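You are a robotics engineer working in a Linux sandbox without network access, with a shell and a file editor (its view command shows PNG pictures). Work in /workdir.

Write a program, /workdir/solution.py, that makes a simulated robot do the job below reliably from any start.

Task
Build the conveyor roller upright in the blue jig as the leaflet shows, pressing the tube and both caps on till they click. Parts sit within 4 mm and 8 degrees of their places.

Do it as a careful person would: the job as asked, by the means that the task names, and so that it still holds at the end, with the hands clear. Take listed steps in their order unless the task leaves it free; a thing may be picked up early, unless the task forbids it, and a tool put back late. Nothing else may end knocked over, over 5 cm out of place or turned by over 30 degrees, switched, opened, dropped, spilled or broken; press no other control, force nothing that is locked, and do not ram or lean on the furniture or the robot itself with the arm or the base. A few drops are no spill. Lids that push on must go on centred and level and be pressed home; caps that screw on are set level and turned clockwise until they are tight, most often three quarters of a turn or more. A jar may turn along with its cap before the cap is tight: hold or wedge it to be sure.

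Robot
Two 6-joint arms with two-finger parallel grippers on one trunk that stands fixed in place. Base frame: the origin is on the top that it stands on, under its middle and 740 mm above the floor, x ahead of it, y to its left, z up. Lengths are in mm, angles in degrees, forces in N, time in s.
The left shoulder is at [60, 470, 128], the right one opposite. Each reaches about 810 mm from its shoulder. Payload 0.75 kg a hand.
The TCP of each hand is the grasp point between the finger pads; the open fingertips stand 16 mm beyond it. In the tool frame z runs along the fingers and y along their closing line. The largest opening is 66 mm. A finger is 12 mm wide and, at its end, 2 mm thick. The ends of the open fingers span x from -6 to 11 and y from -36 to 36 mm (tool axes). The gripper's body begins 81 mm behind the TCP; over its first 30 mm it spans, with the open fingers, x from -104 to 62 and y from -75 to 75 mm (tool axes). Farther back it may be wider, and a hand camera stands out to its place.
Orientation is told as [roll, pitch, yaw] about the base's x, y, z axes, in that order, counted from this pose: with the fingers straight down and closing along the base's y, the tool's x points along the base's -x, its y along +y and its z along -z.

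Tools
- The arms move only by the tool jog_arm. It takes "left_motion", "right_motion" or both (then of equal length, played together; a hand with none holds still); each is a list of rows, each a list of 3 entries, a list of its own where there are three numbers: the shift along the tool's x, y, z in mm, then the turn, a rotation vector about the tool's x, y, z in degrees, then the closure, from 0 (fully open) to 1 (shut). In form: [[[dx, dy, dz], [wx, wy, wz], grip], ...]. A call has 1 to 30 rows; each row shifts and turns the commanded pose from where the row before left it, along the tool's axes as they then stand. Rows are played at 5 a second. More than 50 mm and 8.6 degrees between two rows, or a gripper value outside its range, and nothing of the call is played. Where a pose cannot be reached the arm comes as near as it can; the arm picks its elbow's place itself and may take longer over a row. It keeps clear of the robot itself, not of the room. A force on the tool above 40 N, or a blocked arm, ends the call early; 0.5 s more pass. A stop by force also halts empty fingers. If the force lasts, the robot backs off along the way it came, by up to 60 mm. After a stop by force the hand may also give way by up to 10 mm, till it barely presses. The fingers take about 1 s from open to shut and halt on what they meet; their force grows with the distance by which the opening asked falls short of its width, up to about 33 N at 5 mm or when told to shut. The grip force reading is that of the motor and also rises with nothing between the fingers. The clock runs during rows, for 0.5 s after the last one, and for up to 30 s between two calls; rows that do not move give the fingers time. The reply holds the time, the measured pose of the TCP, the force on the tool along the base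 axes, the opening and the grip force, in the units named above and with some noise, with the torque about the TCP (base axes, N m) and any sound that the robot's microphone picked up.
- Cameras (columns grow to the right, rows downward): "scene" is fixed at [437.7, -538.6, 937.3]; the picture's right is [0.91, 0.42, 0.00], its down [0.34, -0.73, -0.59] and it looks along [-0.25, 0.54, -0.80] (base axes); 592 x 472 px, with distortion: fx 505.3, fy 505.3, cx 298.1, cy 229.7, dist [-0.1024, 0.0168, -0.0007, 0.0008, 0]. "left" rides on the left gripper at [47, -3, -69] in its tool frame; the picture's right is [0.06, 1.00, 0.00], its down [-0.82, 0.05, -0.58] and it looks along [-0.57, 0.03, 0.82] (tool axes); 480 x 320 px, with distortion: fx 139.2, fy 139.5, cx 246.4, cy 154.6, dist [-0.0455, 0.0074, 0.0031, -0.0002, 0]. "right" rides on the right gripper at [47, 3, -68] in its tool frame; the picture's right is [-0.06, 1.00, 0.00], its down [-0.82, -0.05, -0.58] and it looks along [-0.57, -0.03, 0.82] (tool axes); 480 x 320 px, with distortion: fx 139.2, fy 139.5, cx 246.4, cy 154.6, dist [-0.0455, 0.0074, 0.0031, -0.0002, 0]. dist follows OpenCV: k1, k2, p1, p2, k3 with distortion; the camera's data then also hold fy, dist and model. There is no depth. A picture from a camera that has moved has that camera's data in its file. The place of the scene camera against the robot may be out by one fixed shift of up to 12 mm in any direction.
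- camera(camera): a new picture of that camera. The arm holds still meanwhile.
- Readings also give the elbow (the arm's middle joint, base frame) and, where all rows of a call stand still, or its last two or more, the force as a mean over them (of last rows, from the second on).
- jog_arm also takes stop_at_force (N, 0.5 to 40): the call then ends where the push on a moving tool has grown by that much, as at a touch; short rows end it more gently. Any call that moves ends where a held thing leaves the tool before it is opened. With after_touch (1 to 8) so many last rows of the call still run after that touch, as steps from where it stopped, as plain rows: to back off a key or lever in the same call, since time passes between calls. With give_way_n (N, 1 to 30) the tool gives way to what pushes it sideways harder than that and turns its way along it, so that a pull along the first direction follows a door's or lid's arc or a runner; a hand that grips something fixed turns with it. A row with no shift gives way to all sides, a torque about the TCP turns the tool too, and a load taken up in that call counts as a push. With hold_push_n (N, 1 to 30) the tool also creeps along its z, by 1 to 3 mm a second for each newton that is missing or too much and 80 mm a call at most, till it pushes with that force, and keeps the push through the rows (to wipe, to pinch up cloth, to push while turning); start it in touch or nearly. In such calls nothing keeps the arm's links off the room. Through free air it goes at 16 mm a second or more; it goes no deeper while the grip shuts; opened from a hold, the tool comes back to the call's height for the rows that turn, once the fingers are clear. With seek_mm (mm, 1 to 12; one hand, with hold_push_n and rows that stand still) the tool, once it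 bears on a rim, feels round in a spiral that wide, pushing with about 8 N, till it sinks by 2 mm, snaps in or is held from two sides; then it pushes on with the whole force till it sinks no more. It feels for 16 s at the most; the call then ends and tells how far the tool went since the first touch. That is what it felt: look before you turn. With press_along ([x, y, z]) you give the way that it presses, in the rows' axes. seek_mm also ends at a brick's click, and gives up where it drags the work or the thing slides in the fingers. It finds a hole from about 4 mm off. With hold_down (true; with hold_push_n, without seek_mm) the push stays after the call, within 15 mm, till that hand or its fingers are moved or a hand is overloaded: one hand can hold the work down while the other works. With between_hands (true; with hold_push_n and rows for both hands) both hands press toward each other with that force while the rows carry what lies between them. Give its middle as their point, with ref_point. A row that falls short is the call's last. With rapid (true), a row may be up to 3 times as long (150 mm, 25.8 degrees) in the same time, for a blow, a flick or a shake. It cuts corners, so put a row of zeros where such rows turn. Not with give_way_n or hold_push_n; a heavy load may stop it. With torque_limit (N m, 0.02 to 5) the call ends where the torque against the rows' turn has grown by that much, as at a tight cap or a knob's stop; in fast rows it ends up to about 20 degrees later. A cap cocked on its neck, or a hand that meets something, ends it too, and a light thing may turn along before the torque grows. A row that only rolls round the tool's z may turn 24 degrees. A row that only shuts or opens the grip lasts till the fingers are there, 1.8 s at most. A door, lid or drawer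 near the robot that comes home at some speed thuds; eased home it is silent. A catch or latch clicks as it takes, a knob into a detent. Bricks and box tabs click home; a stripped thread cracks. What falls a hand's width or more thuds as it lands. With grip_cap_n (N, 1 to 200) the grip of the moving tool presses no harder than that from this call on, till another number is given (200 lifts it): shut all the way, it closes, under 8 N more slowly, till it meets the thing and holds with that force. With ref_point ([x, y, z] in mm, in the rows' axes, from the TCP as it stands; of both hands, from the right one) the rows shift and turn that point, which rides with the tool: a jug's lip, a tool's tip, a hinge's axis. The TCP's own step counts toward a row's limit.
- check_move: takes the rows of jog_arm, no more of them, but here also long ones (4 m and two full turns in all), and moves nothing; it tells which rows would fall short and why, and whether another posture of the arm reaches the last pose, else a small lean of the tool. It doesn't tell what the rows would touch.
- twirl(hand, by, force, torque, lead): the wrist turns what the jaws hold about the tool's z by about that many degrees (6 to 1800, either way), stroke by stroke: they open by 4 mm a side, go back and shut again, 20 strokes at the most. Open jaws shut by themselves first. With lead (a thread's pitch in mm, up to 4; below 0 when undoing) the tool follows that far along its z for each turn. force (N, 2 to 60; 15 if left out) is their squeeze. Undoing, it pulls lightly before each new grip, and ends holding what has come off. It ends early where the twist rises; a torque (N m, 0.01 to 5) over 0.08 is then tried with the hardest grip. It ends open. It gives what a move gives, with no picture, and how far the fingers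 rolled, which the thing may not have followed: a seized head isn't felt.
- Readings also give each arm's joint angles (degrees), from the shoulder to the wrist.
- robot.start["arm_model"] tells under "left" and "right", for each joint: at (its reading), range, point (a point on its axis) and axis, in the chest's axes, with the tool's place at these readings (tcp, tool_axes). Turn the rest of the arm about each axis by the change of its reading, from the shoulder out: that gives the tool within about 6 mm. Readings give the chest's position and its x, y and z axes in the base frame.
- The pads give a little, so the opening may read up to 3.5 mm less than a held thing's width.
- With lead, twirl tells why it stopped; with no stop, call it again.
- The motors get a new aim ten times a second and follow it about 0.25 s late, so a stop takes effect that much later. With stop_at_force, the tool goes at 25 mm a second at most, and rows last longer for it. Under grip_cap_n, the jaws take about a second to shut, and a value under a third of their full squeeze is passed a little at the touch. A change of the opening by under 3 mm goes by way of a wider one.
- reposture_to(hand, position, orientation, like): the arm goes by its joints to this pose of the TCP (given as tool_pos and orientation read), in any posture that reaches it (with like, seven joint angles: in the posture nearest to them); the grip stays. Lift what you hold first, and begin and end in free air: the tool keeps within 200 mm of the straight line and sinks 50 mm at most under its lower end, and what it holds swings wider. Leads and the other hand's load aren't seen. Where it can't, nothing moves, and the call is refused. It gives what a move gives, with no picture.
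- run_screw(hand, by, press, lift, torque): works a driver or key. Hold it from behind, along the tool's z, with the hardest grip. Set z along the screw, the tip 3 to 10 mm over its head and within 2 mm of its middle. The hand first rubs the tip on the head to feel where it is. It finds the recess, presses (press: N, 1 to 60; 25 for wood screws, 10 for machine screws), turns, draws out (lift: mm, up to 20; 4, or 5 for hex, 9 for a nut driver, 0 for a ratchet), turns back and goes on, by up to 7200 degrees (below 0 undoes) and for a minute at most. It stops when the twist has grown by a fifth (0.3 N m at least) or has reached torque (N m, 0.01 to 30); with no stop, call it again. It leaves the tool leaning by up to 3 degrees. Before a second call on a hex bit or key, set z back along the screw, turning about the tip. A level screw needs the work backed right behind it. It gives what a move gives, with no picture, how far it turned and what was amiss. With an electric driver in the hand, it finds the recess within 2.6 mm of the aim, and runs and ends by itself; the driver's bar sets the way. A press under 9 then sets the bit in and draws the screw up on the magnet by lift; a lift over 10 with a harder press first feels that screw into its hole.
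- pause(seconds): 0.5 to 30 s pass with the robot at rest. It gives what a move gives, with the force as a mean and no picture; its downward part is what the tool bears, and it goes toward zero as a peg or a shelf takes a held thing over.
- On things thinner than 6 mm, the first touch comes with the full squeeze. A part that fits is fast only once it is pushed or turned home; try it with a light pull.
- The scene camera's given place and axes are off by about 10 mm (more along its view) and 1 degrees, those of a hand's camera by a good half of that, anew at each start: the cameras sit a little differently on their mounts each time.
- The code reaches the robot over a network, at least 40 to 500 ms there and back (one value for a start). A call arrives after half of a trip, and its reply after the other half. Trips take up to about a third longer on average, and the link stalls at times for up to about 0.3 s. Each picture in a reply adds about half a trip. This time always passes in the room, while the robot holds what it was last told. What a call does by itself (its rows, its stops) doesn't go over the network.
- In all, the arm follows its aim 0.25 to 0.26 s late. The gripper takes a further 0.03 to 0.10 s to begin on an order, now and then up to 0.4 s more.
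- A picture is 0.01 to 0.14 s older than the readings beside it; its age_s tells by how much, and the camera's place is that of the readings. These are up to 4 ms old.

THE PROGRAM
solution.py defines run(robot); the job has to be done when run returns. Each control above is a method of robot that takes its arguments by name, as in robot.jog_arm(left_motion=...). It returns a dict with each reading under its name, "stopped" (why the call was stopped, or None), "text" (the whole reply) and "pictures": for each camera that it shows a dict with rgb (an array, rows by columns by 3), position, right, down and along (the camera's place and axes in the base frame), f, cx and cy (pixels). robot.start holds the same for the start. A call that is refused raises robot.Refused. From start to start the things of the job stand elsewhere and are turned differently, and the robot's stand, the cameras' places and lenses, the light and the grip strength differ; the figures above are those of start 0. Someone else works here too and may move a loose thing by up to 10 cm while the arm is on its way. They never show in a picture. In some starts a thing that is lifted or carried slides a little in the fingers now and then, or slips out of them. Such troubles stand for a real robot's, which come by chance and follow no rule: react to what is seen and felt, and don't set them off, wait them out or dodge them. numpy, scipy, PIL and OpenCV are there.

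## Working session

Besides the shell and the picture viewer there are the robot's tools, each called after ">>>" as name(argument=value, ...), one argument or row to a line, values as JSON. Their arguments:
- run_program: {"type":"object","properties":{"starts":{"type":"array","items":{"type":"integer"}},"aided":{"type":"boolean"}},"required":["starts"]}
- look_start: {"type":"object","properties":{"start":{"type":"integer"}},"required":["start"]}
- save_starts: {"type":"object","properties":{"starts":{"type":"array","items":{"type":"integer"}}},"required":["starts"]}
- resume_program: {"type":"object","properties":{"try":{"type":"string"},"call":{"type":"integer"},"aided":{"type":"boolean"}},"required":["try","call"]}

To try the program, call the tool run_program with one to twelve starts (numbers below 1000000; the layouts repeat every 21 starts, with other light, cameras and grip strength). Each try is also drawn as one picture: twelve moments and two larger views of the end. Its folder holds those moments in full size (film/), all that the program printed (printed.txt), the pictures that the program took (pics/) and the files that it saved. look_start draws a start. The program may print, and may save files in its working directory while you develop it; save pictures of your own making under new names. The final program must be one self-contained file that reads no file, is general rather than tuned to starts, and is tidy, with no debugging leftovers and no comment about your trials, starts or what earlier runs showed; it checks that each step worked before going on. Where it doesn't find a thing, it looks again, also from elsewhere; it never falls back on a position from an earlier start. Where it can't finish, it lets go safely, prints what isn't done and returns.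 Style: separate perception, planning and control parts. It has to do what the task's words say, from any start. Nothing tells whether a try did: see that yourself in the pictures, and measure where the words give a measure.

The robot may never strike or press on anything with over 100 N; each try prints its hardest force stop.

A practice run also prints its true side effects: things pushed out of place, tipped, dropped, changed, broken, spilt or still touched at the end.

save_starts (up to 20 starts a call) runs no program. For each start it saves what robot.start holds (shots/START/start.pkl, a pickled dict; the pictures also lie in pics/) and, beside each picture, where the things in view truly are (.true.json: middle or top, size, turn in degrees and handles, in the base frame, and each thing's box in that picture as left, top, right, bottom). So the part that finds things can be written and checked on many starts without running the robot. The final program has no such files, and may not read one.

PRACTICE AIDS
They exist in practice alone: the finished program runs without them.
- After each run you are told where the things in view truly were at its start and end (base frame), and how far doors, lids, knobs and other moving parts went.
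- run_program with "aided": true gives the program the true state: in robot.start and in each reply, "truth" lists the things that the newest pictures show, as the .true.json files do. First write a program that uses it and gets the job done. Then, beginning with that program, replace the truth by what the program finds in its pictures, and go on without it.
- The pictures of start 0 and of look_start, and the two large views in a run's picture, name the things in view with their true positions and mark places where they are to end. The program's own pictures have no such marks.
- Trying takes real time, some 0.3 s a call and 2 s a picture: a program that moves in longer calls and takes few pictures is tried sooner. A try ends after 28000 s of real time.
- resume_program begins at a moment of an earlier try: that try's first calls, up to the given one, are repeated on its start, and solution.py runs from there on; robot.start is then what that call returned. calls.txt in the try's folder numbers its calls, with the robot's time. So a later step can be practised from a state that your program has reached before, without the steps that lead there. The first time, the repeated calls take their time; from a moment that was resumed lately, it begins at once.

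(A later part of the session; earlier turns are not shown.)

```bash
cd /workdir/dev; cat src/70_job.py; cat dbg.py
```

```text
# ---------------------------------------------------------------------------------------------
# The job
# ---------------------------------------------------------------------------------------------

SIDES = {"left": -1, "right": 1}                     # the way that each arm swings toward the middle
LOOKOUTS = ((290, 0), (290, 40), (290, 80))          # distance from the shoulder, and bearing toward the middle
MORE_LOOKOUTS = ((400, 60), (400, 30), (400, 0), (240, -30))
LOOKOUT_HEIGHT = 330.0


class Attempts:
    """What has been tried in vain on one part."""

    def __init__(self):
        self.stances = []            # in which it couldn't be gripped, put on or seen
        self.mirages = []            # places where it seemed to be, and wasn't
        self.deliveries = 0          # in its present grip


class Job:
    STEPS = 30      # allowed for each part; three do when all goes well

    def __init__(self, robot):
        self.link, self.cell = Link(robot), Cell()
        self.hands = {side: Hand(self.link, side) for side in SIDES}
        self.side = "left"           # the hand at work; the other one is parked
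        self.pictures = []           # of the survey, as Colours
        self.stack = None            # the stack as a Target, while the hand is at it
        self.jigs = {}               # side: where that arm last measured the jig
        self.move = None
        self.tried = Attempts()
        self.unheard = 0             # latches that were given up on

    @property
    def hand(self):
        return self.hands[self.side]

    @property
    def open_latches(self):
        return sum(part.clicks for part in self.cell.mounted) - self.link.snaps + self.link.pops - self.unheard

    # Getting about

    def lookout(self, side, radius=290, bearing=0):
        return self.hands[side].arm.kin.stance(vec(radius, SIDES[side] * bearing, LOOKOUT_HEIGHT, 0, 0))

    def planner(self, side, slack=1.0):
        other = next(s for s in SIDES if s != side)
        kin = self.hands[other].arm.kin
        elbow, wrist, tool = kin.links(kin.joints(pose_of(self.lookout(other))))
        rods = [(kin.shoulder, elbow, 35), (elbow, wrist, 35), (wrist, tool.p - 90 * tool.axis, 100)]
        return Planner(self.hands[side].arm.kin, self.hands[side].eye.skew, rods, self.cell, slack)

    def travel(self, goal):
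        hand, self.stack = self.hand, None
        bodies = self.cell.surroundings() + self.cell.stack()
        legs = self.planner(self.side).route(stance_of(hand.pose), goal, hand.arm.opening, bodies, hand.bulk)
        if legs is None:
            raise Mishap("there is no clear way")
        hand.follow(legs)

    def park(self):
        if norm(self.hand.pose.p - self.lookout(self.side)[:3]) > 25:
            self.travel(self.lookout(self.side))

    def switch_to(self, side):
        if side != self.side:
            self.park()
            self.side = side

    def back_off(self):
        """After a mishap: lets go of what is on the stack already, and goes straight up."""
        hand = self.hand
        if hand.load and self.stack and hand.is_through(self.stack, hand.load.part.gates[0]):
            return hand.let_go(OVER_STACK)
        hand.relax()
        if not hand.load:
            hand.open(MAX_OPENING)
        lowest = hand.pose.apply(hand.bulk)[:, 2].min() if hand.load else hand.pose.p[2] - 16
        room = self.planner(self.side).headroom(stance_of(hand.pose), hand.arm.opening, hand.bulk)
        hand.rise(np.clip(OVER_STACK - 16 - lowest, 0, room))

    # Finding things

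    def scene_view(self):
        return View(self.link.picture("scene"))

    def tour(self, side, lookouts):
        """Takes a picture from each of the lookouts, which are above everything on the bench, and parks the hand."""
        hand, views = self.hands[side], []
        for lookout in lookouts + (None,):
            ends = hand.arm.kin.polar(np.array([stance_of(hand.pose), self.lookout(side, *lookout or ())]))
            hand.follow([hand.arm.kin.stance(np.linspace(*ends, 30))])
            if lookout:
                views.append(hand.look())
        return views

    def survey(self):
        views, cell = [], self.cell
        for hand in self.hands.values():
            hand.open(MAX_OPENING)
        for lookouts in (LOOKOUTS, MORE_LOOKOUTS):
            for side in SIDES:
                views += self.tour(side, lookouts)
            calibrated = [hand.eye.calibrate([v for v in views if v.eye is hand.eye]) for hand in self.hands.values()]
            self.pictures = [colours_of(view) for view in views + [self.scene_view()]]
            found = spot_all(self.pictures)
            if all(calibrated) and len(found) > len(PARTS):
                break
        if JIG not in found:
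            raise Mishap("the blue jig wasn't found")
        cell.jig, cell.holder = found[JIG], found.get(HOLDER)
        cell.loose = {part: found[part.shape] for part in PARTS if part.shape in found}
        if cell.holder:
            cell.loose[PARTS[0]] = cell.holder.shifted(HOLDER_FLOOR * UP)
        leaflet, likeness = spot_leaflet(self.pictures)
        cell.leaflet = leaflet if likeness > SURE else None

    def on_bench(self, places):
        around = places[:, None] + circle(45, 0, 8)[0]
        return np.max([p.at(p.pixels(around), BENCH) for p in self.pictures], 0).mean(1) > 0.8

    def views_all_round(self):
        yield [self.hand.look()]
        self.park()
        yield [self.scene_view()] + self.tour(self.side, LOOKOUTS)
        for lookouts in (LOOKOUTS, MORE_LOOKOUTS):
            for side in SIDES:
                if (side, lookouts) != (self.side, LOOKOUTS):
                    yield self.tour(side, lookouts)

    def search(self, part):
        """Looks for a part whose place isn't known: on the bench from ever more places, and then on the stack."""
        cell, sightings = self.cell, []
        hiders = cell.stack() + [(part.shape, cell.jig.shifted(part.seat * UP))]
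        for views in self.views_all_round():
            for view in views:
                sightings += spot_lost(colours_of(view, hiders + cell.surroundings()), part.shape,
                                       cell.surroundings() + cell.stack(), self.tried.mirages)
            best = agreed(sightings)
            if best and best.score > SURE ** 3:
                cell.loose[part] = best.pose
                self.tried.mirages.append(best.place)
                return
        self.tried.mirages.clear()
        self.look_over_stack(part)

    def find_again(self, part):
        """From above where the part was last seen: the target to grasp, or None if things have been moved."""
        cell, view = self.cell, self.hand.look()
        picture, moved = colours_of(view, cell.stack()), False
        for other, pose in list(cell.loose.items()):
            if other.shape is not SPINDLE and pose.axis[2] > 0.9 and not spot_near(picture, other.shape, standing(), pose.p, 25):
                sighting = spot_near(picture, other.shape, standing(), pose.p, 140, cell.surroundings(other) + cell.stack())
                if sighting and (other is part or sighting.score > 0.65):
                    cell.loose[other], moved = sighting.pose, True
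        if moved:
            return None
        pose = cell.loose[part]
        in_holder = part.shape is SPINDLE and pose.axis[2] > 0.9
        shape = HOLDER if in_holder else part.shape
        attitudes = standing(range(0, 180, 10)) if in_holder else standing() if pose.axis[2] > 0.9 else fallen(shape)
        sighting = spot_near(picture, shape, attitudes, pose.apply(shape.height / 2 * UP), 30)
        seen = sighting.pose if sighting else cell.holder if in_holder else pose
        bodies = [(shape, seen)] + ([(SPINDLE, seen.shifted(HOLDER_FLOOR * UP))] if in_holder else [])
        target = Target(self.hand.eye, bodies, 4 if sighting else 8, 0.05 if abs(seen.axis[2]) > 0.9 else 6)
        if not target.update(view, key=part.shape):
            del cell.loose[part]
            raise Mishap(f"the {part.name} isn't where it was")
        cell.loose[part] = target.last_pose
        return target

    # Handling a part

    def fetch(self, part):
        planners = {side: self.planner(side) for side in SIDES}
        self.move = move = next_move(planners, self.cell, part, self.on_bench, self.tried.stances)
        if move is None:
            del self.cell.loose[part]
            raise Mishap(f"the {part.name} can't be reached")
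        self.switch_to(move.side)
        hand = self.hand
        hand.open(wide_for(part))
        self.travel(raised(move.stance, hover_rise(part, move.pose)))
        target = self.find_again(part)
        if target is None:
            return
        self.tried.stances.append(move.stance)
        hand.grasp(part, target, *move.stance[3:])
        self.tried.stances.pop()
        self.tried.deliveries, self.tried.mirages = 0, []
        hand.lift()

    def put_down(self, part, places, tilt=0):
        """Sets the load on the bench, at the first of the places where that can be done."""
        hand = self.hand
        for place in places:
            (stance,), (cost,) = self.planner(self.side, slack=0.5).set_downs(part, place, [hand.load.slant], tilt)
            if np.isfinite(cost):
                self.travel(raised(stance, 40))
                hand.load.update(hand.look())
                self.cell.loose[part] = hand.set_down()
                return
        raise Mishap(f"there is no place to put the {part.name} down")

    def put_aside(self, part):
        self.put_down(part, free_places(self.cell, part, self.hand.pose, self.on_bench))

    def visit_stack(self, stance):
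        """Goes to a stance over the jig and begins to measure the stack afresh."""
        self.travel(stance)
        known = self.jigs.get(self.side)
        self.stack = Target(self.hand.eye, self.cell.stack(known), 4 if known else 7)

    def deliver(self, part):
        hand, tried = self.hand, self.tried
        self.cell.loose.pop(part, None)
        if self.move.place is not None:
            place, self.move = self.move.place, self.move._replace(place=None)
            return self.put_down(part, [place], self.move.tilt)
        (yaw,), (cost,) = self.planner(self.side, slack=0).mounts(part, [hand.load.slant], tried.stances)
        tried.deliveries += 1
        if part.shape is not SPINDLE and (tried.deliveries > 3 or not np.isfinite(cost)):
            return self.put_aside(part)
        if not np.isfinite(cost):
            raise Mishap(f"the {part.name} can't be put on as it is held")
        foot = self.jigs.get(self.side, self.cell.jig).p + (part.entry + APPROACH + 4) * UP
        tried.stances.append(stance_of(hand.holding(foot, yaw)))
        self.visit_stack(stance_of(hand.holding(foot + peep_shift(part, yaw, hand.load.slant), yaw)))
        hand.watch(self.stack, part.gates[0])
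        hand.peep(self.stack, yaw)
        self.jigs[self.side] = self.stack.base
        self.put_on(yaw)

    def put_on(self, yaw):
        self.hand.thread(self.stack, yaw)
        self.hand.push_home(self.stack)
        self.hand.let_go(OVER_STACK)

    def look_over_stack(self, part):
        """Takes an empty hand over the stack, in a stance in which it could press the part."""
        options = [(cost, side, yaw, lean) for side in SIDES
                   for lean, yaw, cost in zip(LEANS, *self.planner(side).mounts(part, LEANS, self.tried.stances))]
        _, side, yaw, lean = min(options)
        self.switch_to(side)
        stance = gripping(part, self.jigs.get(side, self.cell.jig), yaw, lean)
        stance[2] = OVER_STACK + 8
        self.tried.stances.append(stance)
        self.hand.open(wide_for(part))
        self.visit_stack(stance)

    def inspect(self, part):
        """From over the stack: sees whether the part is at its seat, and takes it on if it is stuck higher up."""
        hand, stack, self.stack = self.hand, self.stack, None
        stack.add((part.shape, stack.base.shifted((part.seat + 2) * UP)), lean=1.0, rise=6)
        view = hand.watch(stack, part.shape)
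        if not shows_colour(view, part.shape, stack.last_pose):
            raise Mishap(f"the {part.name} isn't on the stack")
        if part.shape is PULLEY or stack.last_pose.p[2] - stack.base.p[2] - part.seat < 8:
            self.cell.mounted.append(part)
            return
        print(f"The {part.name} isn't at its seat; taking it further down.")
        yaw, lean = stance_of(hand.pose)[3:]
        try:
            hand.grasp(part, stack, yaw, lean)
        finally:
            stack.remove_last()
            self.stack = stack
        self.put_on(yaw)

    def press_again(self, part):
        print(f"A latch is open; pressing the {part.name} again.")
        self.look_over_stack(part)
        hand, stack = self.hand, self.stack
        hand.watch(stack, stack.last_shape)
        hand.grasp(part, stack, *stance_of(hand.pose)[3:])
        hand.push_home(stack)
        hand.let_go(OVER_STACK)

    # The order of things

    def advance(self, part):
        """Takes the next step toward getting the part to its seat."""
        if self.hand.load:
            self.deliver(part)
        elif part in self.cell.loose:
            self.fetch(part)
        elif self.stack:
            self.inspect(part)
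        else:
            self.search(part)

    def attempt(self, step, part):
        try:
            step(part)
        except Mishap as mishap:
            print(f"Trying again: {mishap}.")
            self.safely(self.back_off)

    def mount(self, part):
        """Gets the part to its seat, and then presses till every latch so far has been heard to hold."""
        self.tried, snaps = Attempts(), self.link.snaps
        for _ in range(self.STEPS):
            if part not in self.cell.mounted:
                self.attempt(self.advance, part)
        if part not in self.cell.mounted:
            raise Mishap(f"the {part.name} couldn't be mounted")
        self.tried, pressed = Attempts(), []
        while self.open_latches > 0 and len(pressed) < 6:
            silent = part.clicks and self.link.snaps == snaps and len(pressed) < 3
            pressed.append(part if silent else min((p for p in self.cell.mounted if p.clicks), key=pressed.count))
            self.attempt(self.press_again, pressed[-1])
        self.unheard += self.open_latches

    @staticmethod
    def safely(step, *arguments):
        try:
            step(*arguments)
        except Mishap as mishap:
            print(f"Going on, though {mishap}.")

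    def build(self):
        try:
            self.survey()
            for part in PARTS:
                self.mount(part)
        except Mishap as mishap:
            left = [part.name for part in PARTS if part not in self.cell.mounted]
            print(f"Giving up, as {mishap}. Not mounted: {', '.join(left)}.")
        else:
            print("The roller is built" + (", but not every latch was heard to hold." if self.unheard > 0 else "."))
        if self.hand.load:
            self.safely(self.put_aside, self.hand.load.part)
        if self.cell.jig:
            self.safely(self.park)


def run(robot):
    Job(robot).build()


# ======================= debug instrumentation (not part of the program) =======================
import pickle, builtins, time as _time, traceback, sys as _sys
from PIL import Image, ImageDraw
np.set_printoptions(precision=1, suppress=True, linewidth=220)
_dbg=open('debug.txt','w'); LOG=[]; TRUTH={}; _N=[0]; _T0=_time.time(); _JOB=[]; _FITS=[]
def dprint(*a,**k): builtins.print(*a,**k,file=_dbg,flush=True)
def print(*a,**k): builtins.print(*a,**k); dprint('PRINT',*a)
KEY=dict(zip(PARTS,('steel','black','roller','yellow','red')))
def _truth(r):
    for t in r.get('truth') or []: TRUTH[t['name'].split()[0]]=t
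def _tr(part):
    t=TRUTH.get(KEY[part]); return t and (t['centre'],t['tilt'])
class _Robot:
    def __init__(s,r): s._r=r; s.start=r.start; s.Refused=r.Refused; s.calls=0; _truth(r.start)
    def __getattr__(s,n):
        def call(**k):
            r=getattr(s._r,n)(**k); s.calls+=1; _truth(r)
            if n=='camera': _N[0]+=1; LOG.append(('pic',_N[0],k['camera'],r))
            if r.get('stopped') and 'left the tool' in r['stopped']: dprint('   !!SLIP at',r['left_tool_pos'],r['right_tool_pos'])
            if r.get('stopped') or r.get('heard'): dprint('   !!',n,'call',s.calls,'t',r.get('time'),'stopped',r.get('stopped'),'heard',r.get('heard'))
            ex={a:b for a,b in r.items() if not a.startswith(('left_','right_','chest','left joints','right joints')) and a not in('text','truth','pictures','time','stopped','heard','taken')}
            ex.pop('stops so far',0)
            if ex and not r.get('stopped'): dprint('   !!extra',n,ex)
            return r
        return call
def _overlay(fit,name,z=3):
    view=fit.scene(fit.x)[0][0]; tr=[t for t in fit.traces(range(fit.fitted)) if t.picture==0]; box=(140,0,350,230)
    im=Image.fromarray((255*(view.rgb/255.)**.7).astype(np.uint8)).crop(box); im=im.resize((int(im.width*z),int(im.height*z)),Image.BICUBIC); d=ImageDraw.Draw(im)
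    for t in tr:
        for u,v in (t.pixels+.5-box[:2])*z: d.ellipse([u-.6,v-.6,u+.6,v+.6],fill=[(255,0,255),(0,255,255),(255,255,0),(255,128,0),(255,0,0),(0,255,0)][t.body%6])
    im.save(f'ov_{_N[0]:03d}_{name}.jpg',quality=88)
def _wrap(cls,name,before=None,after=None):
    f=getattr(cls,name)
    def g(self,*a,**k):
        c=before(self,*a,**k) if before else None
        r=f(self,*a,**k)
        if after: after(self,r,c,*a,**k)
        return r
    setattr(cls,name,g)
def _fa(s,r,c,*a,**k):
    _FITS.append(r); who=[_sys._getframe(i).f_locals.get('self') for i in (2,3)]
    if len(_FITS)<3: _overlay(r,''.join(type(w).__name__[0] for w in who if w)+str(len(_FITS)))
_wrap(Fit,'solve',after=_fa)
def _tb(s,view,load=None,key=None):
    _FITS.clear(); LOG.append(('target',_N[0],pickle.dumps(dict(bodies=[(_SN[sh],p.p,p.R) for sh,p in s.bodies],cov=s.covariance,last=s.last and (s.last.p,s.last.R),skew=s.eye.skew.R,mount=(s.eye.mount.p,s.eye.mount.R),nominal=(s.eye.nominal.p,s.eye.nominal.R),opening=view.fingers.half*2,load=load and (load.part.name,load.pose.p,load.pose.R),key=key and _SN[key]))))
_SN={globals()[n]:n for n in 'JIG HOLDER SPINDLE PULLEY TUBE BEARING_CAP SPINDLE_CAP'.split()}
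def _ta(s,r,c,view,load=None,key=None):
    for f in _FITS: dprint(f'  pic{_N[0]} target',r,'d',f.x[:3],'yaw %.1f'%f.x[3],'dskew',f.x[4:7],'own',f.x[10:],'sup',(100*f.support).astype(int),f.shown,'skew',rotvec(s.eye.skew.R),'base',s.base.p)
_wrap(Target,'update',_tb,_ta)
def _lb(s,view):
    _FITS.clear(); LOG.append(('load',_N[0],(s.part.name,s.pose.p,s.pose.R,view.eye.mount.p,view.eye.mount.R,view.fingers.half*2)))
def _la(s,r,c,view):
    dprint(f'  pic{_N[0]} load',r,*[(f.x,int(100*f.support[0]),int(f.shown[0])) for f in _FITS[:2]],[round(float(f.merit)) for f in _FITS],'H',s.pose.p,'slant %.1f'%s.slant,'truth',_tr(s.part))
_wrap(Load,'update',_lb,_la)
_wrap(Eye,'calibrate',after=lambda s,r,c,v:dprint('mount',s.mount.p,rotvec(s.nominal.R.T@s.mount.R),_FITS[-1].support))
def _ga(s,r,c,*poses,**k):
    g=poses[-1]; p=s.pose; who=_sys._getframe(2).f_code.co_name
    dprint(f'      {who} t{s.arm.reply["time"]} c{s.link.robot.calls} p',p.p,'err',p.p-g.p,rotvec(p.R@g.R.T),'F',np.array(s.arm.reply[s.arm.side+'_contact_force']),'w',s.arm.opening,*(('foot',(p@s.load.pose).p) if s.load else ()))
_wrap(Hand,'go',after=_ga)
def _mb(s,*a,**k): return s.kin.joints(s.pose),s.kin.joints(s.sent),s.reply['time']
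_wrap(Arm,'move',_mb,lambda s,r,c,goals,*a,**k:LOG.append(('move',s.side,c,s.kin.joints(goals[-1]),s.kin.joints(s.sent),s.kin.joints(s.pose),s.reply['time'],k,r,s.friction.middle)))
def _pa(s,r,c,poses,*a,**k):
    if _sys._getframe(2).f_code.co_name=='push_home': dprint(f'      press c{s.link.robot.calls} p',s.pose.p,'F',np.array(s.reply[s.side+'_contact_force']),'w',s.opening)
_wrap(Arm,'play',after=_pa)
_wrap(Arm,'grip',after=lambda s,r,c,o:dprint('   grip',o,'->',s.opening,s.reply[s.side+'_grip_force']))
for _n in ('grasp','peep','enter','feel_in','push_home','let_go','set_down'):
    if hasattr(Hand,_n): _wrap(Hand,_n,before=lambda s,*a,_n=_n,**k:dprint(' -',_n,s.load and _tr(s.load.part)))
for _n in ('fetch','deliver','inspect','search','put_down','look_over_stack','press_again','examine'):
    if hasattr(Job,_n): _wrap(Job,_n,before=lambda s,part,*a,_n=_n,**k:dprint('==',_n,part.name,s.side,'real %.0f'%(_time.time()-_T0),'truth',_tr(part)))
_nm=next_move
def next_move(planners,cell,part,*a):
    m=_nm(planners,cell,part,*a); dprint('  plan',m and (m.side,round(float(m.cost),1),m.stance,m.place,m.tilt),'pose',cell.loose[part].p,cell.loose[part].axis); return m
def _sa(s,r,c):
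    c=s.cell; dprint('survey jig',c.jig.p,'leaflet',c.leaflet and (c.leaflet.p,round(float(azimuth(c.leaflet.R[:,0])))),'skews',[rotvec(h.eye.skew.R) for h in s.hands.values()])
    for p,q in c.loose.items(): dprint('   ',p.name,q.p,_tr(p))
_wrap(Job,'survey',after=_sa)
_run=run
def run(robot):
    try: _run(_Robot(robot))
    except Exception as e: dprint(traceback.format_exc()); builtins.print('CRASH',repr(e))
    finally:
        dprint('END real %.0f cpu %.0f'%(_time.time()-_T0,_time.process_time())); pickle.dump(LOG,open('log.pkl','wb'))
```

```bash
cd /workdir/dev; cat src/30_vision.py src/33_track.py
```

```text
# ---------------------------------------------------------------------------------------------
# Perception: pictures, and fitting shapes to their edges
# ---------------------------------------------------------------------------------------------

def sample(image, pixels):
    flat = np.nan_to_num(pixels).reshape(-1, 2).clip(-10, 2000).astype(np.float32)
    grid = np.zeros((-(-len(flat) // 1024) * 1024 or 1024, 2), np.float32)
    grid[:len(flat)] = flat
    values = cv2.remap(image, grid.reshape(-1, 1024, 2), None, cv2.INTER_LINEAR, borderMode=cv2.BORDER_REPLICATE)
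    return values.reshape(len(grid), -1)[:len(flat)].reshape(pixels.shape[:-1] + image.shape[2:])


class View:
    """One picture with its lens and the pose of its `camera`.

    That of a hand also has the hand's `eye`, its pose as read (`reading`) and as believed (`tool`), and its `fingers`.
    """

    def __init__(self, picture):
        self.rgb = picture["rgb"]
        u, _, v = np.linalg.svd(np.c_[picture["right"], picture["down"], picture["along"]])
        self.camera = Pose(picture["position"], u @ v)
        self.focal = vec(picture["f"], picture.get("fy", picture["f"]))
        self.middle = vec(picture["cx"], picture["cy"])
        self.dist = np.array(picture.get("dist", np.zeros(5)), float)
        self.size = vec(*self.rgb.shape[1::-1])
        self.eye = self.reading = self.tool = self.fingers = None
        tones = np.sqrt(self.rgb.astype(np.float32) + 8) * 20
        self.tones = cv2.GaussianBlur(tones, (0, 0), 0.6)

    def project(self, local):
        """Pixels of points given in the camera's frame; those behind or far aside land off the picture."""
        depth = np.maximum(local[..., 2], 1e-6)
        x, y = local[..., 0] / depth, local[..., 1] / depth
        r2 = x * x + y * y
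        k1, k2, p1, p2, k3 = self.dist
        limit = 2.0 * ((self.size / 2 / self.focal) ** 2).sum()
        q = np.minimum(r2, limit)
        scale, skew = 1 + q * (k1 + q * (k2 + q * k3)), r2 < limit
        return np.stack([x * scale + skew * (2 * p1 * x * y + p2 * (r2 + 2 * x * x)),
                         y * scale + skew * (p1 * (r2 + 2 * y * y) + 2 * p2 * x * y)], -1) * self.focal + self.middle

    def rays(self, pixels):
        """Directions of the pixels in the camera's frame."""
        lens = vec([self.focal[0], 0, self.middle[0]], [0, self.focal[1], self.middle[1]], [0, 0, 1])
        flat = cv2.undistortPoints(pixels[:, None], lens, self.dist)[:, 0]
        return unit(np.c_[flat, np.ones(len(flat))])

    def inside(self, pixels, border=2.0):
        return ((pixels > border) & (pixels < self.size - 1 - border)).all(-1)

    def trace(self, camera, bodies, index):
        """The visible outline of one of the bodies (shape, pose): its points, pixels and pixel normals."""
        shape, pose = bodies[index]
        points, tangents = shape.outline(pose.local(camera.p))
        relative = camera.inverse() @ pose
        pixels = self.project(relative.apply(points))
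        along = self.project(relative.apply(points + 0.1 * tangents)) - pixels
        seen = self.inside(pixels)
        for k, (other, place) in enumerate(bodies):
            where, eye = place.local(pose.apply(points)), place.local(camera.p)
            if k == index:
                seen &= ~other.hides(where, eye)
            elif norm(place.local(pose.p)[:2]) < 12 and not isinstance(other, Fingers):
                seen &= ~other.hides(where, eye, 0.3)
            else:
                seen &= ~other.hides(where, eye, 1.2)
        points, pixels, normals = points[seen], pixels[seen], unit(np.c_[along[:, 1], -along[:, 0]][seen] + 1e-12)
        # A far edge that runs close beside a near one would be taken for it.
        gaps, depth = pixels[:, None] - pixels, np.linalg.norm(relative.apply(points), axis=1)
        beside = (abs(abs((gaps * normals).sum(-1)) - 1.5) < 1.3) & ((gaps * gaps).sum(-1) < 20)
        seen = ~(beside & (depth[:, None] > depth + 40)).any(1)
        return points[seen], pixels[seen], normals[seen]

    def slope(self, pixels, normals):
        """How sharply the colour changes across an edge supposed at these pixels."""
        side = 1.2 * normals[..., ::-1] * vec(1, -1)
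        step = sum(sample(self.tones, pixels + k * side + 0.5 * normals) - sample(self.tones, pixels + k * side - 0.5 * normals)
                   for k in (-1, 0, 1))
        return np.linalg.norm(step, axis=-1) / 3

    def edges(self, pixels, normals, reach):
        """Offset along each normal to the likeliest edge within reach, and its strength."""
        t = np.arange(-reach - 0.5, reach + 0.51, 0.25)
        g = self.slope(pixels[:, None] + t[:, None] * normals[:, None], normals[:, None])
        g = (g[:, :-2] + 2 * g[:, 1:-1] + g[:, 2:]) / 4
        a, b, c, t = g[:, :-2], g[:, 1:-1], g[:, 2:], t[2:-2]
        score = np.where((b >= a) & (b >= c), np.sqrt(b) * np.exp(-0.5 * (t / reach) ** 2), 0)
        at = np.arange(len(g)), score.argmax(1)
        offset = t[at[1]] + 0.125 * (a[at] - c[at]) / np.minimum(a[at] - 2 * b[at] + c[at], -1e-6)
        return offset, np.where(score[at] > 0, b[at], 0)


class Fit:
    """Fits parameters so that outlines lie on edges.

    `scene(x)` gives (view, camera pose, bodies) for each picture. The first `fitted` bodies are fitted and the
    others only hide things. The parameters are expected near zero, with that covariance. Afterwards `support`
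    tells for each body what share of its outline lies on edges.
    """

    FAINT = 4.0      # weakest slope that counts as an edge
    NOISE = 0.6      # px; generous, as neighbouring points err together
    BUDGET = 5000    # candidates in a scan
    RIVALS = 4       # of these, how many are followed up

    def __init__(self, scene, fitted, covariance):
        self.scene, self.fitted, self.covariance = scene, fitted, covariance
        self.prior = np.linalg.inv(covariance)
        self.x = np.zeros(len(covariance))
        self.support, self.shown = np.zeros(fitted), np.zeros(fitted)

    def traces(self, which):
        traces = [Trace(i, k, view, *view.trace(camera, bodies, k))
                  for i, (view, camera, bodies) in enumerate(self.scene(self.x)) for k in which]
        return [trace for trace in traces if len(trace.points) > 3]

    def flow(self, traces):
        """How the outline points move in the pictures with each parameter."""
        def pixels(x):
            scene = [(camera.inverse(), bodies) for _, camera, bodies in self.scene(x)]
            return np.vstack([t.view.project((scene[t.picture][0] @ scene[t.picture][1][t.body][1]).apply(t.points))
                              for t in traces])

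        return (np.array([pixels(self.x + 0.01 * e) for e in np.eye(len(self.x))]) - pixels(self.x)) / 0.01

    def scan(self, body, strong):
        """Tries all the likely changes that move the body most. Returns the few with most edges under its outline."""
        traces = self.traces([body])
        if not traces:
            return [self.x]
        flow, root = self.flow(traces), np.linalg.cholesky(self.covariance)
        across = (flow * np.vstack([t.normals for t in traces])).sum(-1) / np.sqrt(flow.shape[1])
        ways, sizes, _ = np.linalg.svd(root.T @ across, full_matrices=False)
        ways, sizes, step = root @ ways[:, :3], sizes[:3], 0.7
        while np.prod(2 * (3.5 * sizes / step).astype(int) + 1) > self.BUDGET:
            step *= 1.1
        grid = grid_of(*((3.5, step / size) for size in sizes))
        changes = grid @ ways.T
        x, first = self.x + changes, 0
        score = -(x @ self.prior * x).sum(1)
        for t in traces:
            moved = t.pixels + np.tensordot(changes, flow[:, first:first + len(t.points)], 1)
            score += np.sqrt(t.view.slope(moved, t.normals).clip(max=strong) / strong).sum(1)
            first += len(t.points)
        peaks = []
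        while len(peaks) < self.RIVALS and np.isfinite(score.max()):
            best = score.argmax()
            peaks.append(x[best])
            score[np.linalg.norm((grid - grid[best]) * sizes, axis=1) < 2 + step] = -np.inf
        return peaks

    def refine(self, x, bodies, reaches):
        self.x = x
        for reach in reaches:
            traces = self.traces(range(bodies))
            if not traces:
                break
            offset, strength = np.hstack([t.view.edges(t.pixels, t.normals, reach) for t in traces])
            jacobian = (self.flow(traces) * np.vstack([t.normals for t in traces])).sum(-1).T
            trust = (strength > self.FAINT) * np.minimum(strength / (3 * self.FAINT), 1) / self.NOISE ** 2
            step = np.zeros(len(self.x))
            for width in (reach, 0.6 * reach, 0.35 * reach, 0.3 * reach, 0.3 * reach):
                weight = trust / (1 + ((offset - jacobian @ step) / width) ** 2) ** 2
                information = jacobian.T @ (weight[:, None] * jacobian) + self.prior
                step = np.linalg.solve(information, jacobian.T @ (weight * offset) - self.prior @ self.x)
            self.x, self.covariance = self.x + step, np.linalg.inv(information)
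            good = (strength > self.FAINT) & (abs(offset - jacobian @ step) < 0.7)
            owner = np.concatenate([[t.body] * len(t.points) for t in traces])
            self.shown = np.bincount(owner, minlength=self.fitted)
            self.support = np.bincount(owner, good, self.fitted) / np.maximum(self.shown, 1)
        return self

    @property
    def share(self):
        return self.support @ self.shown / max(self.shown.sum(), 12)

    @property
    def merit(self):
        return (self.support - 0.4) @ self.shown - self.x @ self.prior @ self.x

    def solve(self, strong=25.0):
        """Finds the bodies one after the other, each narrowing the search for the next. Returns the best fit."""
        fits = [self]
        for body in range(self.fitted):
            rivals = [copy(fit).refine(x, body + 1, (2.5, 1.75)) for fit in fits for x in fit.scan(body, strong)]
            rivals.sort(key=lambda fit: -fit.merit)
            fits = rivals[:1] + [fit for fit in rivals if abs(fit.x - rivals[0].x).max() > 1.5
                                 and fit.merit > rivals[0].merit - 20][:1]
        return fits[0].refine(fits[0].x, self.fitted, (1.5, 1.25))


Trace = namedtuple("Trace", "picture body view points pixels normals")


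# ---------------------------------------------------------------------------------------------
# Perception: measuring things against the hand
# ---------------------------------------------------------------------------------------------

WELL_SEEN = 0.42      # share of an outline that has to lie on edges


def covariance_of(*spreads):
    return np.diag(np.hstack(spreads) ** 2.0)


def best_fit(scene, fitted, usual, wide):
    """The fit within the usual covariance, unless that is poor and one within the wide one is clearly better."""
    fit = Fit(scene, fitted, usual).solve()
    if wide is None or fit.share > 0.68:
        return fit
    other = Fit(scene, fitted, wide).solve()
    return other if other.merit > fit.merit + 0.08 * fit.shown.sum() else fit


class Eye:
    """A hand's camera: where it sits on the gripper (`mount`), and how that is turned against its readings (`skew`)."""

    def __init__(self, picture, reading):
        self.nominal = self.mount = reading.inverse() @ View(picture).camera
        self.skew = Pose()
        self.skews = []              # as measured in other postures

    def forget_posture(self):
        """Goes back to the skew that is usual for this hand."""
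        self.skews.append(rotvec(self.skew.R))
        self.skew = Pose(R=turn(np.median(self.skews, 0)))

    def view(self, picture, opening):
        view = View(picture)
        view.eye, view.reading, view.fingers = self, view.camera @ self.nominal.inverse(), Fingers(opening)
        self.place(view)
        return view

    def place(self, view):
        view.tool = view.reading @ self.skew
        view.camera = view.tool @ self.mount

    def calibrate(self, views):
        """Finds the mount from the fingers in the pictures. Returns whether they showed well."""
        def mount(x):
            return self.nominal @ Pose(x[:3], turn(x[3:]))

        fit = Fit(lambda x: [(view, mount(x), [(view.fingers, Pose())]) for view in views], 1,
                  covariance_of(4.5, 4.5, 8, [0.4] * 3)).solve(strong=50.0)
        self.mount = mount(fit.x)
        for view in views:
            self.place(view)
        return fit.support[0] > 0.6


class Target:
    """Bodies that stand one on the other, followed from picture to picture as one arm's readings place them.

    Unknown are their common shift and yaw, the skew of the hand, and the lean and the rise of each body.
    """

    def __init__(self, eye, bodies, spread, lean=0.05):
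        eye.forget_posture()
        self.eye, self.bodies, self.last = eye, [bodies[0]], None
        self.covariance = covariance_of(spread, spread, 4, 6, 1.4, 1.4, 1.0, lean, lean, 0.05)
        for body in bodies[1:]:
            self.add(body)

    def add(self, body, lean=0.6, rise=0.3):
        self.bodies = self.bodies + [body]
        self.covariance = block_diag(self.covariance, covariance_of(lean, lean, rise))

    def remove_last(self):
        self.bodies, self.covariance = self.bodies[:-1], self.covariance[:-3, :-3]

    @property
    def base(self):
        return self.bodies[0][1]

    @property
    def last_pose(self):
        return self.bodies[-1][1]

    @property
    def last_shape(self):
        return self.bodies[-1][0]

    def pose_of(self, shape):
        return dict(self.bodies)[shape]

    def gate_of(self, shape):
        return self.pose_of(shape).apply(shape.gate * UP)

    def placed(self, x):
        pivot = self.base.apply(self.bodies[0][0].height / 2 * UP)
        return [(shape, pose.turned(vec(*own[:2], x[3] * (k == 0)), pivot).shifted(x[:3] + own[2] * UP))
                for k, ((shape, pose), own) in enumerate(zip(self.bodies, x[7:].reshape(-1, 3)))]

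    def drift(self, reading):
        """What the readings' errors may have changed by since the last picture."""
        step = Pose() if self.last is None else self.last.inverse() @ reading
        way = norm(step.p) + 3 * norm(rotvec(step.R))
        return covariance_of([0.2 + 0.015 * way] * 3, 0, [0.08 + 0.004 * way] * 3, [0] * 3 * len(self.bodies))

    def update(self, view, load=None, key=None):
        """Takes in a picture, if the bodies show well in it and the `key` shape among them. Returns whether they did."""
        in_hand = [(view.fingers, Pose())] + ([(load.part.shape, load.pose)] if load else [])

        def skew(x):
            return self.eye.skew @ Pose(R=turn(x[4:7]))

        def scene(x):
            tool = view.reading @ skew(x)
            return [(view, tool @ self.eye.mount, self.placed(x) + [(shape, tool @ pose) for shape, pose in in_hand])]

        covariance = self.covariance + self.drift(view.reading)
        doubt = covariance_of(5, 5, 4, 5, 2, 2, 0, [0] * 3 * len(self.bodies))
        fit = best_fit(scene, len(self.bodies), covariance, covariance + doubt if key else None)
        keys = [k for k, (shape, _) in enumerate(self.bodies) if shape is key]
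        if fit.share < WELL_SEEN or (fit.support[keys] < 0.75 * WELL_SEEN).any():
            return False
        self.bodies, self.eye.skew = self.placed(fit.x), skew(fit.x)
        self.covariance, self.last = fit.covariance, view.reading
        return True


class Load:
    """A part in the fingers, with its pose in the tool frame."""

    def __init__(self, part, pose):
        self.part, self.pose = part, pose

    @property
    def points(self):
        return self.pose.apply(self.part.shape.hull)

    @property
    def slant(self):
        return float(slant_of(self.pose.axis, np.eye(3)))

    def update(self, view):
        """Measures how the part sits now, for it may have slid. Returns whether it showed well."""
        def pose(slide, x):
            return self.pose.shifted(-slide * self.pose.axis).turned(x[3:], PADS).shifted(x[:3])

        def fit(slide):
            return best_fit(lambda x: [(view, view.eye.mount, [(self.part.shape, pose(slide, x)), (view.fingers, Pose())])],
                            1, covariance_of(1.5, 0.6, 2, 1.2, 2, 1.2), None if slide else covariance_of(5, 0.8, 7, 2, 8, 2))

        spare = self.part.shape.height - self.pose.local(PADS)[2]
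        fits = {slide: fit(slide) for slide in np.arange(0, max(spare, 1), 11)}
        slide = max(fits, key=lambda slide: fits[slide].merit - 4 * (slide > 0))
        if fits[slide].share < WELL_SEEN:
            return False
        self.pose = pose(slide, fits[slide].x)
        return True
```

```bash
cd /workdir/dev; cat src/35_spot.py src/37_survey.py
```

```text
# ---------------------------------------------------------------------------------------------
# Perception: spotting things on the bench by their colour and silhouette
# ---------------------------------------------------------------------------------------------

WORK_AREA = vec([-130, -440], [700, 600])
AROUND = np.array([[np.cos(a), np.sin(a)] for a in np.radians(np.arange(0, 360, 30))])


def ramp(x, zero, one):
    return np.clip((x - zero) / (one - zero), 0, 1)


def colour_classes(rgb, seen):
    """How well each pixel fits each class; colours are judged against the green of the bench."""
    logs = cv2.GaussianBlur(np.log(rgb.astype(np.float32) + 6), (0, 0), 0.5)

    def tones(values):
        return values[..., 0] - values[..., 1], values[..., 2] - values[..., 1], values.mean(-1)

    red, blue, light = tones(logs)
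    green = (red + blue < -0.18) & (red < -0.02) & (light > 3.9)
    red, blue, light = tones(logs - (np.median(logs[green], 0) if green.sum() > 200 else vec(4.83, 5.0, 4.83)))
    neutral = ramp(red, 0.07, 0.12) * ramp(red, 0.38, 0.28) * ramp(blue - red, 0.18, 0.1) * ramp(blue - red, -0.3, -0.2)
    classes = np.zeros((DARK + 1,) + light.shape, np.float32)
    classes[SEEN] = 1
    classes[BENCH] = ramp(red, 0.13, 0.08) * ramp(abs(blue), 0.19, 0.13) * ramp(light, -1.0, -0.65)
    classes[OTHER] = 1 - classes[BENCH]
    classes[BLUE] = ramp(blue - red, 0.1, 0.2) * ramp(blue, 0.14, 0.22)
    classes[YELLOW] = ramp(red, 0.05, 0.15) * ramp(blue, -0.12, -0.3)
    classes[RED] = ramp(red, 0.4, 0.6) * ramp(blue, -0.3, -0.15)
    classes[WHITE] = neutral * ramp(light, -0.3, 0.0) * ramp(blue - red, 0.0, -0.05)
    classes[PAPER] = cv2.morphologyEx(classes[WHITE], cv2.MORPH_CLOSE, np.ones((17, 17))) * classes[OTHER]
    classes[GREY] = neutral * ramp(light, 0.2, 0.0) * ramp(light, -1.2, -0.9)
    classes[BLACK] = ramp(light, -0.65, -0.95)
    classes[DARK] = np.maximum(neutral * ramp(light, 0.2, 0.0), ramp(light, -0.4, -0.7) * ramp(red, 0.6, 0.4))
    return np.pad(classes * seen, ((0, 0), (1, 1), (1, 1)))


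class Colours:
    """A picture's colour classes, leaving out what the given bodies (shape, pose) hide."""

    def __init__(self, view, hiders=()):
        self.view = view
        columns, rows = np.meshgrid(np.arange(1.5, view.size[0], 4), np.arange(1.5, view.size[1], 4))
        rays = view.rays(np.stack([columns, rows], -1).reshape(-1, 2)) @ view.camera.R.T
        points = view.camera.p + rays * (view.camera.p[2] / np.maximum(-rays[:, 2:], 0.2))
        seen = np.ones(len(points), bool)
        for shape, pose in hiders:
            seen &= ~shape.hides(pose.local(points), pose.local(view.camera.p), 3.0)
        seen = cv2.resize(seen.reshape(rows.shape).astype(np.float32), view.rgb.shape[1::-1])
        self.classes = colour_classes(view.rgb, seen)

    def pixels(self, points):
        return self.view.project(self.view.camera.local(points))

    def at(self, pixels, colour):
        index = np.clip(pixels + 1.5, 0, self.view.size + 1).astype(int)
        return self.classes[colour, index[..., 1], index[..., 0]]

    def match(self, shape, attitude, places):
        """For the shape in that attitude at each of the places: the shares of it that are in sight, and of its colour."""
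        points, normals, colours = shape.skin
        pixels = self.pixels(places[:, None] + attitude.apply(points))
        area = (unit(self.view.camera.p - places - attitude.p) @ attitude.R @ normals.T).clip(min=0)
        seen = (area * self.at(pixels, SEEN)).sum(1) + 1e-6
        return seen / area.sum(1), (area * self.at(pixels, colours)).sum(1) / seen

    def likeness(self, shape, attitude, places):
        """From 0 to 1: how much the picture looks as if the shape lay in that attitude at each of the places."""
        in_sight, within = self.match(shape, attitude, places)
        hull = self.pixels(places[:, None] + attitude.apply(shape.hull))
        corners = np.take_along_axis(hull, (hull @ AROUND.T).argmax(1)[..., None], 1)
        sides = np.roll(corners, -1, 1) - corners
        length = np.linalg.norm(sides, axis=-1) + 1e-6
        margin = 1.2 + 0.025 * np.ptp(corners, axis=1).min(1)[:, None, None]
        rim = corners + margin * sides[..., ::-1] * vec(1, -1) / length[..., None]
        rim = np.stack([rim + share * sides for share in (0.2, 0.5, 0.8)])
        free = (length * self.at(rim, BENCH)).sum((0, 2))
        foreign = (length * (self.at(rim, OTHER) - self.at(rim, shape.colour))).sum((0, 2))
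        around = (free + 0.5 * np.minimum(foreign, free)) / ((length * self.at(rim, SEEN)).sum((0, 2)) + 1e-6)
        return within * around * ramp(in_sight, 0.5, 0.9)

    def spot(self, shape, attitudes, allowed, most=2):
        """The likeliest sightings of the shape among the places that `allowed` passes, best first."""
        step = max(shape.radius / 2.5, 4.0)
        places = np.stack(np.meshgrid(*(np.arange(a, b, step) for a, b in WORK_AREA.T), [0.0]), -1).reshape(-1, 3)
        probes = self.pixels(places[:, None] + circle(0.8 * shape.radius, shape.radius / 2, 5)[0])
        places = places[self.at(probes, shape.colour).max(1) > 0.5]
        places = places[allowed(places)]
        if not len(places):
            return []
        scores = np.array([self.likeness(shape, attitude, places) for attitude in attitudes])
        sightings = []
        while len(sightings) < most and scores.max() > 0.2:
            k, i = np.unravel_index(scores.argmax(), scores.shape)
            near = places[i] + level_grid(step, step, step / 4)
            fine = self.likeness(shape, attitudes[k], near)
            place = near[fine > fine.max() - 0.02].mean(0)
            sight = place - self.view.camera.p
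            sightings.append(Sighting(attitudes[k].shifted(place), place, fine.max(), 0.025 * (sight @ sight) / -sight[2]))
            scores[:, np.linalg.norm(places - place, axis=1) < 50] = 0
        return sightings


Sighting = namedtuple("Sighting", "pose place score error")


def standing(yaws=(0,)):
    return [Pose(R=turn(yaw * UP)) for yaw in yaws]


def fallen(shape):
    """The attitudes of a part that lies on its side or stands on its head."""
    lying = [turn(yaw * UP) @ turn(vec(0, 90, 0)) for yaw in range(0, 360, 15)]
    return ([Pose(shape.radius * UP - R[:, 2] * shape.height / 2, R) for R in lying]
            + [Pose(shape.height * UP, turn(vec(180, 0, 0)))])


def agreed(sightings):
    """The sighting that most of the others bear out, moved to their mean place, with their summed merit."""
    best = None
    for one in sightings:
        group = [s for s in sightings if norm(s.place - one.place) < 15 + 1.5 * max(s.error, one.error)]
        merit = sum(s.score ** 3 for s in group)
        weights = [s.score ** 3 / s.error ** 2 for s in group]
        lead, place = group[int(np.argmax(weights))], np.average([s.place for s in group], 0, weights)
        if best is None or merit > best.score:
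            best = Sighting(lead.pose.shifted(place - lead.place), place, merit, lead.error)
    return best


def spot_leaflet(pictures):
    """The pose of the leaflet that fits all the pictures (as Colours) best, and how well it fits."""
    def fit(yaw, places, count, gap):
        across, upward = np.linspace(-0.9, 0.9, count + 1), np.linspace(0.08, 0.92, count)
        inner, outer = (np.vstack([LEAFLET.on_face(vec(-1, 1) * (1 + out / 210), upward),
                                   LEAFLET.on_face(across, [-out / 300, 1 + out / 300])]) for out in (-gap, gap))
        R, total = turn(yaw * UP), 0
        for picture in pictures:
            facing = (picture.view.camera.p - places - R @ LEAFLET.FOOT) @ (R @ LEAFLET.NORMAL) > 0
            face, within, beyond = (picture.pixels(places[:, None] + points @ R.T)
                                    for points in (LEAFLET.on_face(across, upward), inner, outer))
            border = picture.at(within, PAPER) * (picture.at(beyond, SEEN) + picture.at(beyond, BENCH) - 2 * picture.at(beyond, PAPER))
            total = total + facing * (border.mean(1) + (0.3 * picture.at(face, WHITE) - picture.at(face, BENCH)).mean(1))
        return total.max(), yaw, places[total.argmax()]

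    everywhere = level_grid(600, 400, 40) + vec(100, 0, 0)
    best = max((fit(yaw, everywhere, 3, 35) for yaw in range(0, 360, 12)), key=lambda f: f[0])
    for half in (100, 50, 25):
        places = best[2] + level_grid(half, half, half / 5)
        best = max((fit(best[1] + k * half / 25, places, 8, half / 4) for k in range(-4, 5)), key=lambda f: f[0])
    return Pose(best[2], turn(best[1] * UP)), best[0]


# ---------------------------------------------------------------------------------------------
# Perception: what stands where on the bench
# ---------------------------------------------------------------------------------------------

SURE = 0.5      # likeness from which a sighting is believed


def colours_of(view, hiders=()):
    return Colours(view, list(hiders) + ([(view.fingers, view.tool)] if view.eye else []))


def off_the_robot(places):
    x, y = places[:, 0], places[:, 1]
    return (np.hypot(x, y) > 50) & (np.hypot(x - 60, abs(y) - 470) > 110)


def attitudes_of(shape):
    return standing({JIG: range(0, 90, 10), HOLDER: range(0, 180, 30)}.get(shape, (0,)))


def adjust(views, sightings):
    """Corrects the cameras and the hands' skews so that the views agree; returns the place of each shape.

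    `sightings` lists for each shape (index of the view, sighting).
    """
    eyes = list(dict.fromkeys(view.eye for view in views))
    spread = np.hstack([[4, 4, 3, 3, 3, 3] if eye else [10, 10, 10, 0.7, 0.7, 0.7] for eye in eyes] + [0.3] * 3 * len(views))
    heights = [shape.plate[2] if shape.plate else shape.height / 2 for shape in sightings]
    rays = [(k, i, unit(views[i].camera.local(s.place + heights[k] * UP)), s.score)
            for k, group in enumerate(sightings.values()) for i, s in group]

    def parts_of(x):
        shared, own, places = np.split(x, [6 * len(eyes), len(spread)])
        return dict(zip(eyes, shared.reshape(-1, 6))), own.reshape(-1, 3), places.reshape(-1, 2)

    def cameras(shared, own):
        for view, wobble in zip(views, own):
            change = Pose(shared[view.eye][:3], turn(shared[view.eye][3:] + wobble))
            yield view.tool @ change @ view.eye.mount if view.eye else view.camera @ change

    def misfit(x):
        shared, own, places = parts_of(x)
        poses = list(cameras(shared, own))
        off = np.array([(unit(poses[i].local([*places[k], heights[k]])) - ray) * score / 0.006 for k, i, ray, score in rays])
        return np.r_[(off / (1 + (off * off).sum(1, keepdims=True) / 4) ** 0.25).ravel(), x[:len(spread)] / spread]

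    guess = [np.mean([s.place[:2] for _, s in group], 0) for group in sightings.values()]
    shared, own, places = parts_of(least_squares(misfit, np.hstack([0 * spread] + guess), max_nfev=15).x)
    for view, camera in zip(views, list(cameras(shared, own))):
        view.camera = camera
    for eye in filter(None, eyes):
        eye.skew = eye.skew @ Pose(R=turn(shared[eye][3:]))
    return {shape: vec(*place, 0) for shape, place in zip(sightings, places)}


def spot_all(pictures):
    """The poses of the jig, the holder and the standing parts that the pictures (as Colours) show, by shape."""
    sightings, poses = {}, {}
    for shape in [JIG, HOLDER] + [part.shape for part in PARTS[1:]]:
        seen = [(i, s) for i, picture in enumerate(pictures) for s in picture.spot(shape, attitudes_of(shape), off_the_robot)]
        best = agreed([s._replace(error=2 * s.error) for _, s in seen])
        group = [(i, s) for i, s in seen if s.score > 0.9 * SURE and norm(s.place - best.place) < 25 + 3 * s.error]
        if group:
            sightings[shape], poses[shape] = group, best.pose
    places = adjust([picture.view for picture in pictures], sightings) if sightings else {}
    return {shape: Pose(place, poses[shape].R) for shape, place in places.items()}


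def spot_near(picture, shape, attitudes, place, within, taken=()):
    """The best sighting within that distance of the place and not on the `taken` bodies, if it can be believed."""
    def allowed(places):
        near = np.linalg.norm((places - place)[:, :2], axis=1) < within
        return near & off_the_robot(places) & (gap_to(places + 10 * UP, taken) > 0)

    return next((s for s in picture.spot(shape, attitudes, allowed, most=1) if s.score > SURE), None)


def spot_lost(picture, shape, taken, mirages):
    """Sightings of the shape in any attitude, other than on the `taken` bodies and at the `mirages`."""
    def allowed(places):
        fresh = np.all([np.linalg.norm((places - mirage)[:, :2], axis=1) > 25 for mirage in mirages], 0)
        return fresh & off_the_robot(places) & (gap_to(places + 15 * UP, taken) > 0)

    attitudes = fallen(shape)[:-1] if shape is SPINDLE else standing() + fallen(shape)
    return [s for s in picture.spot(shape, attitudes, allowed) if s.score > 0.8 * SURE]


def shows_colour(view, shape, pose):
    """Whether the picture has the shape's colours where it is supposed to be."""
    view.eye.place(view)
    return colours_of(view).match(shape, Pose(R=pose.R), pose.p[None])[1][0] > 0.55
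```

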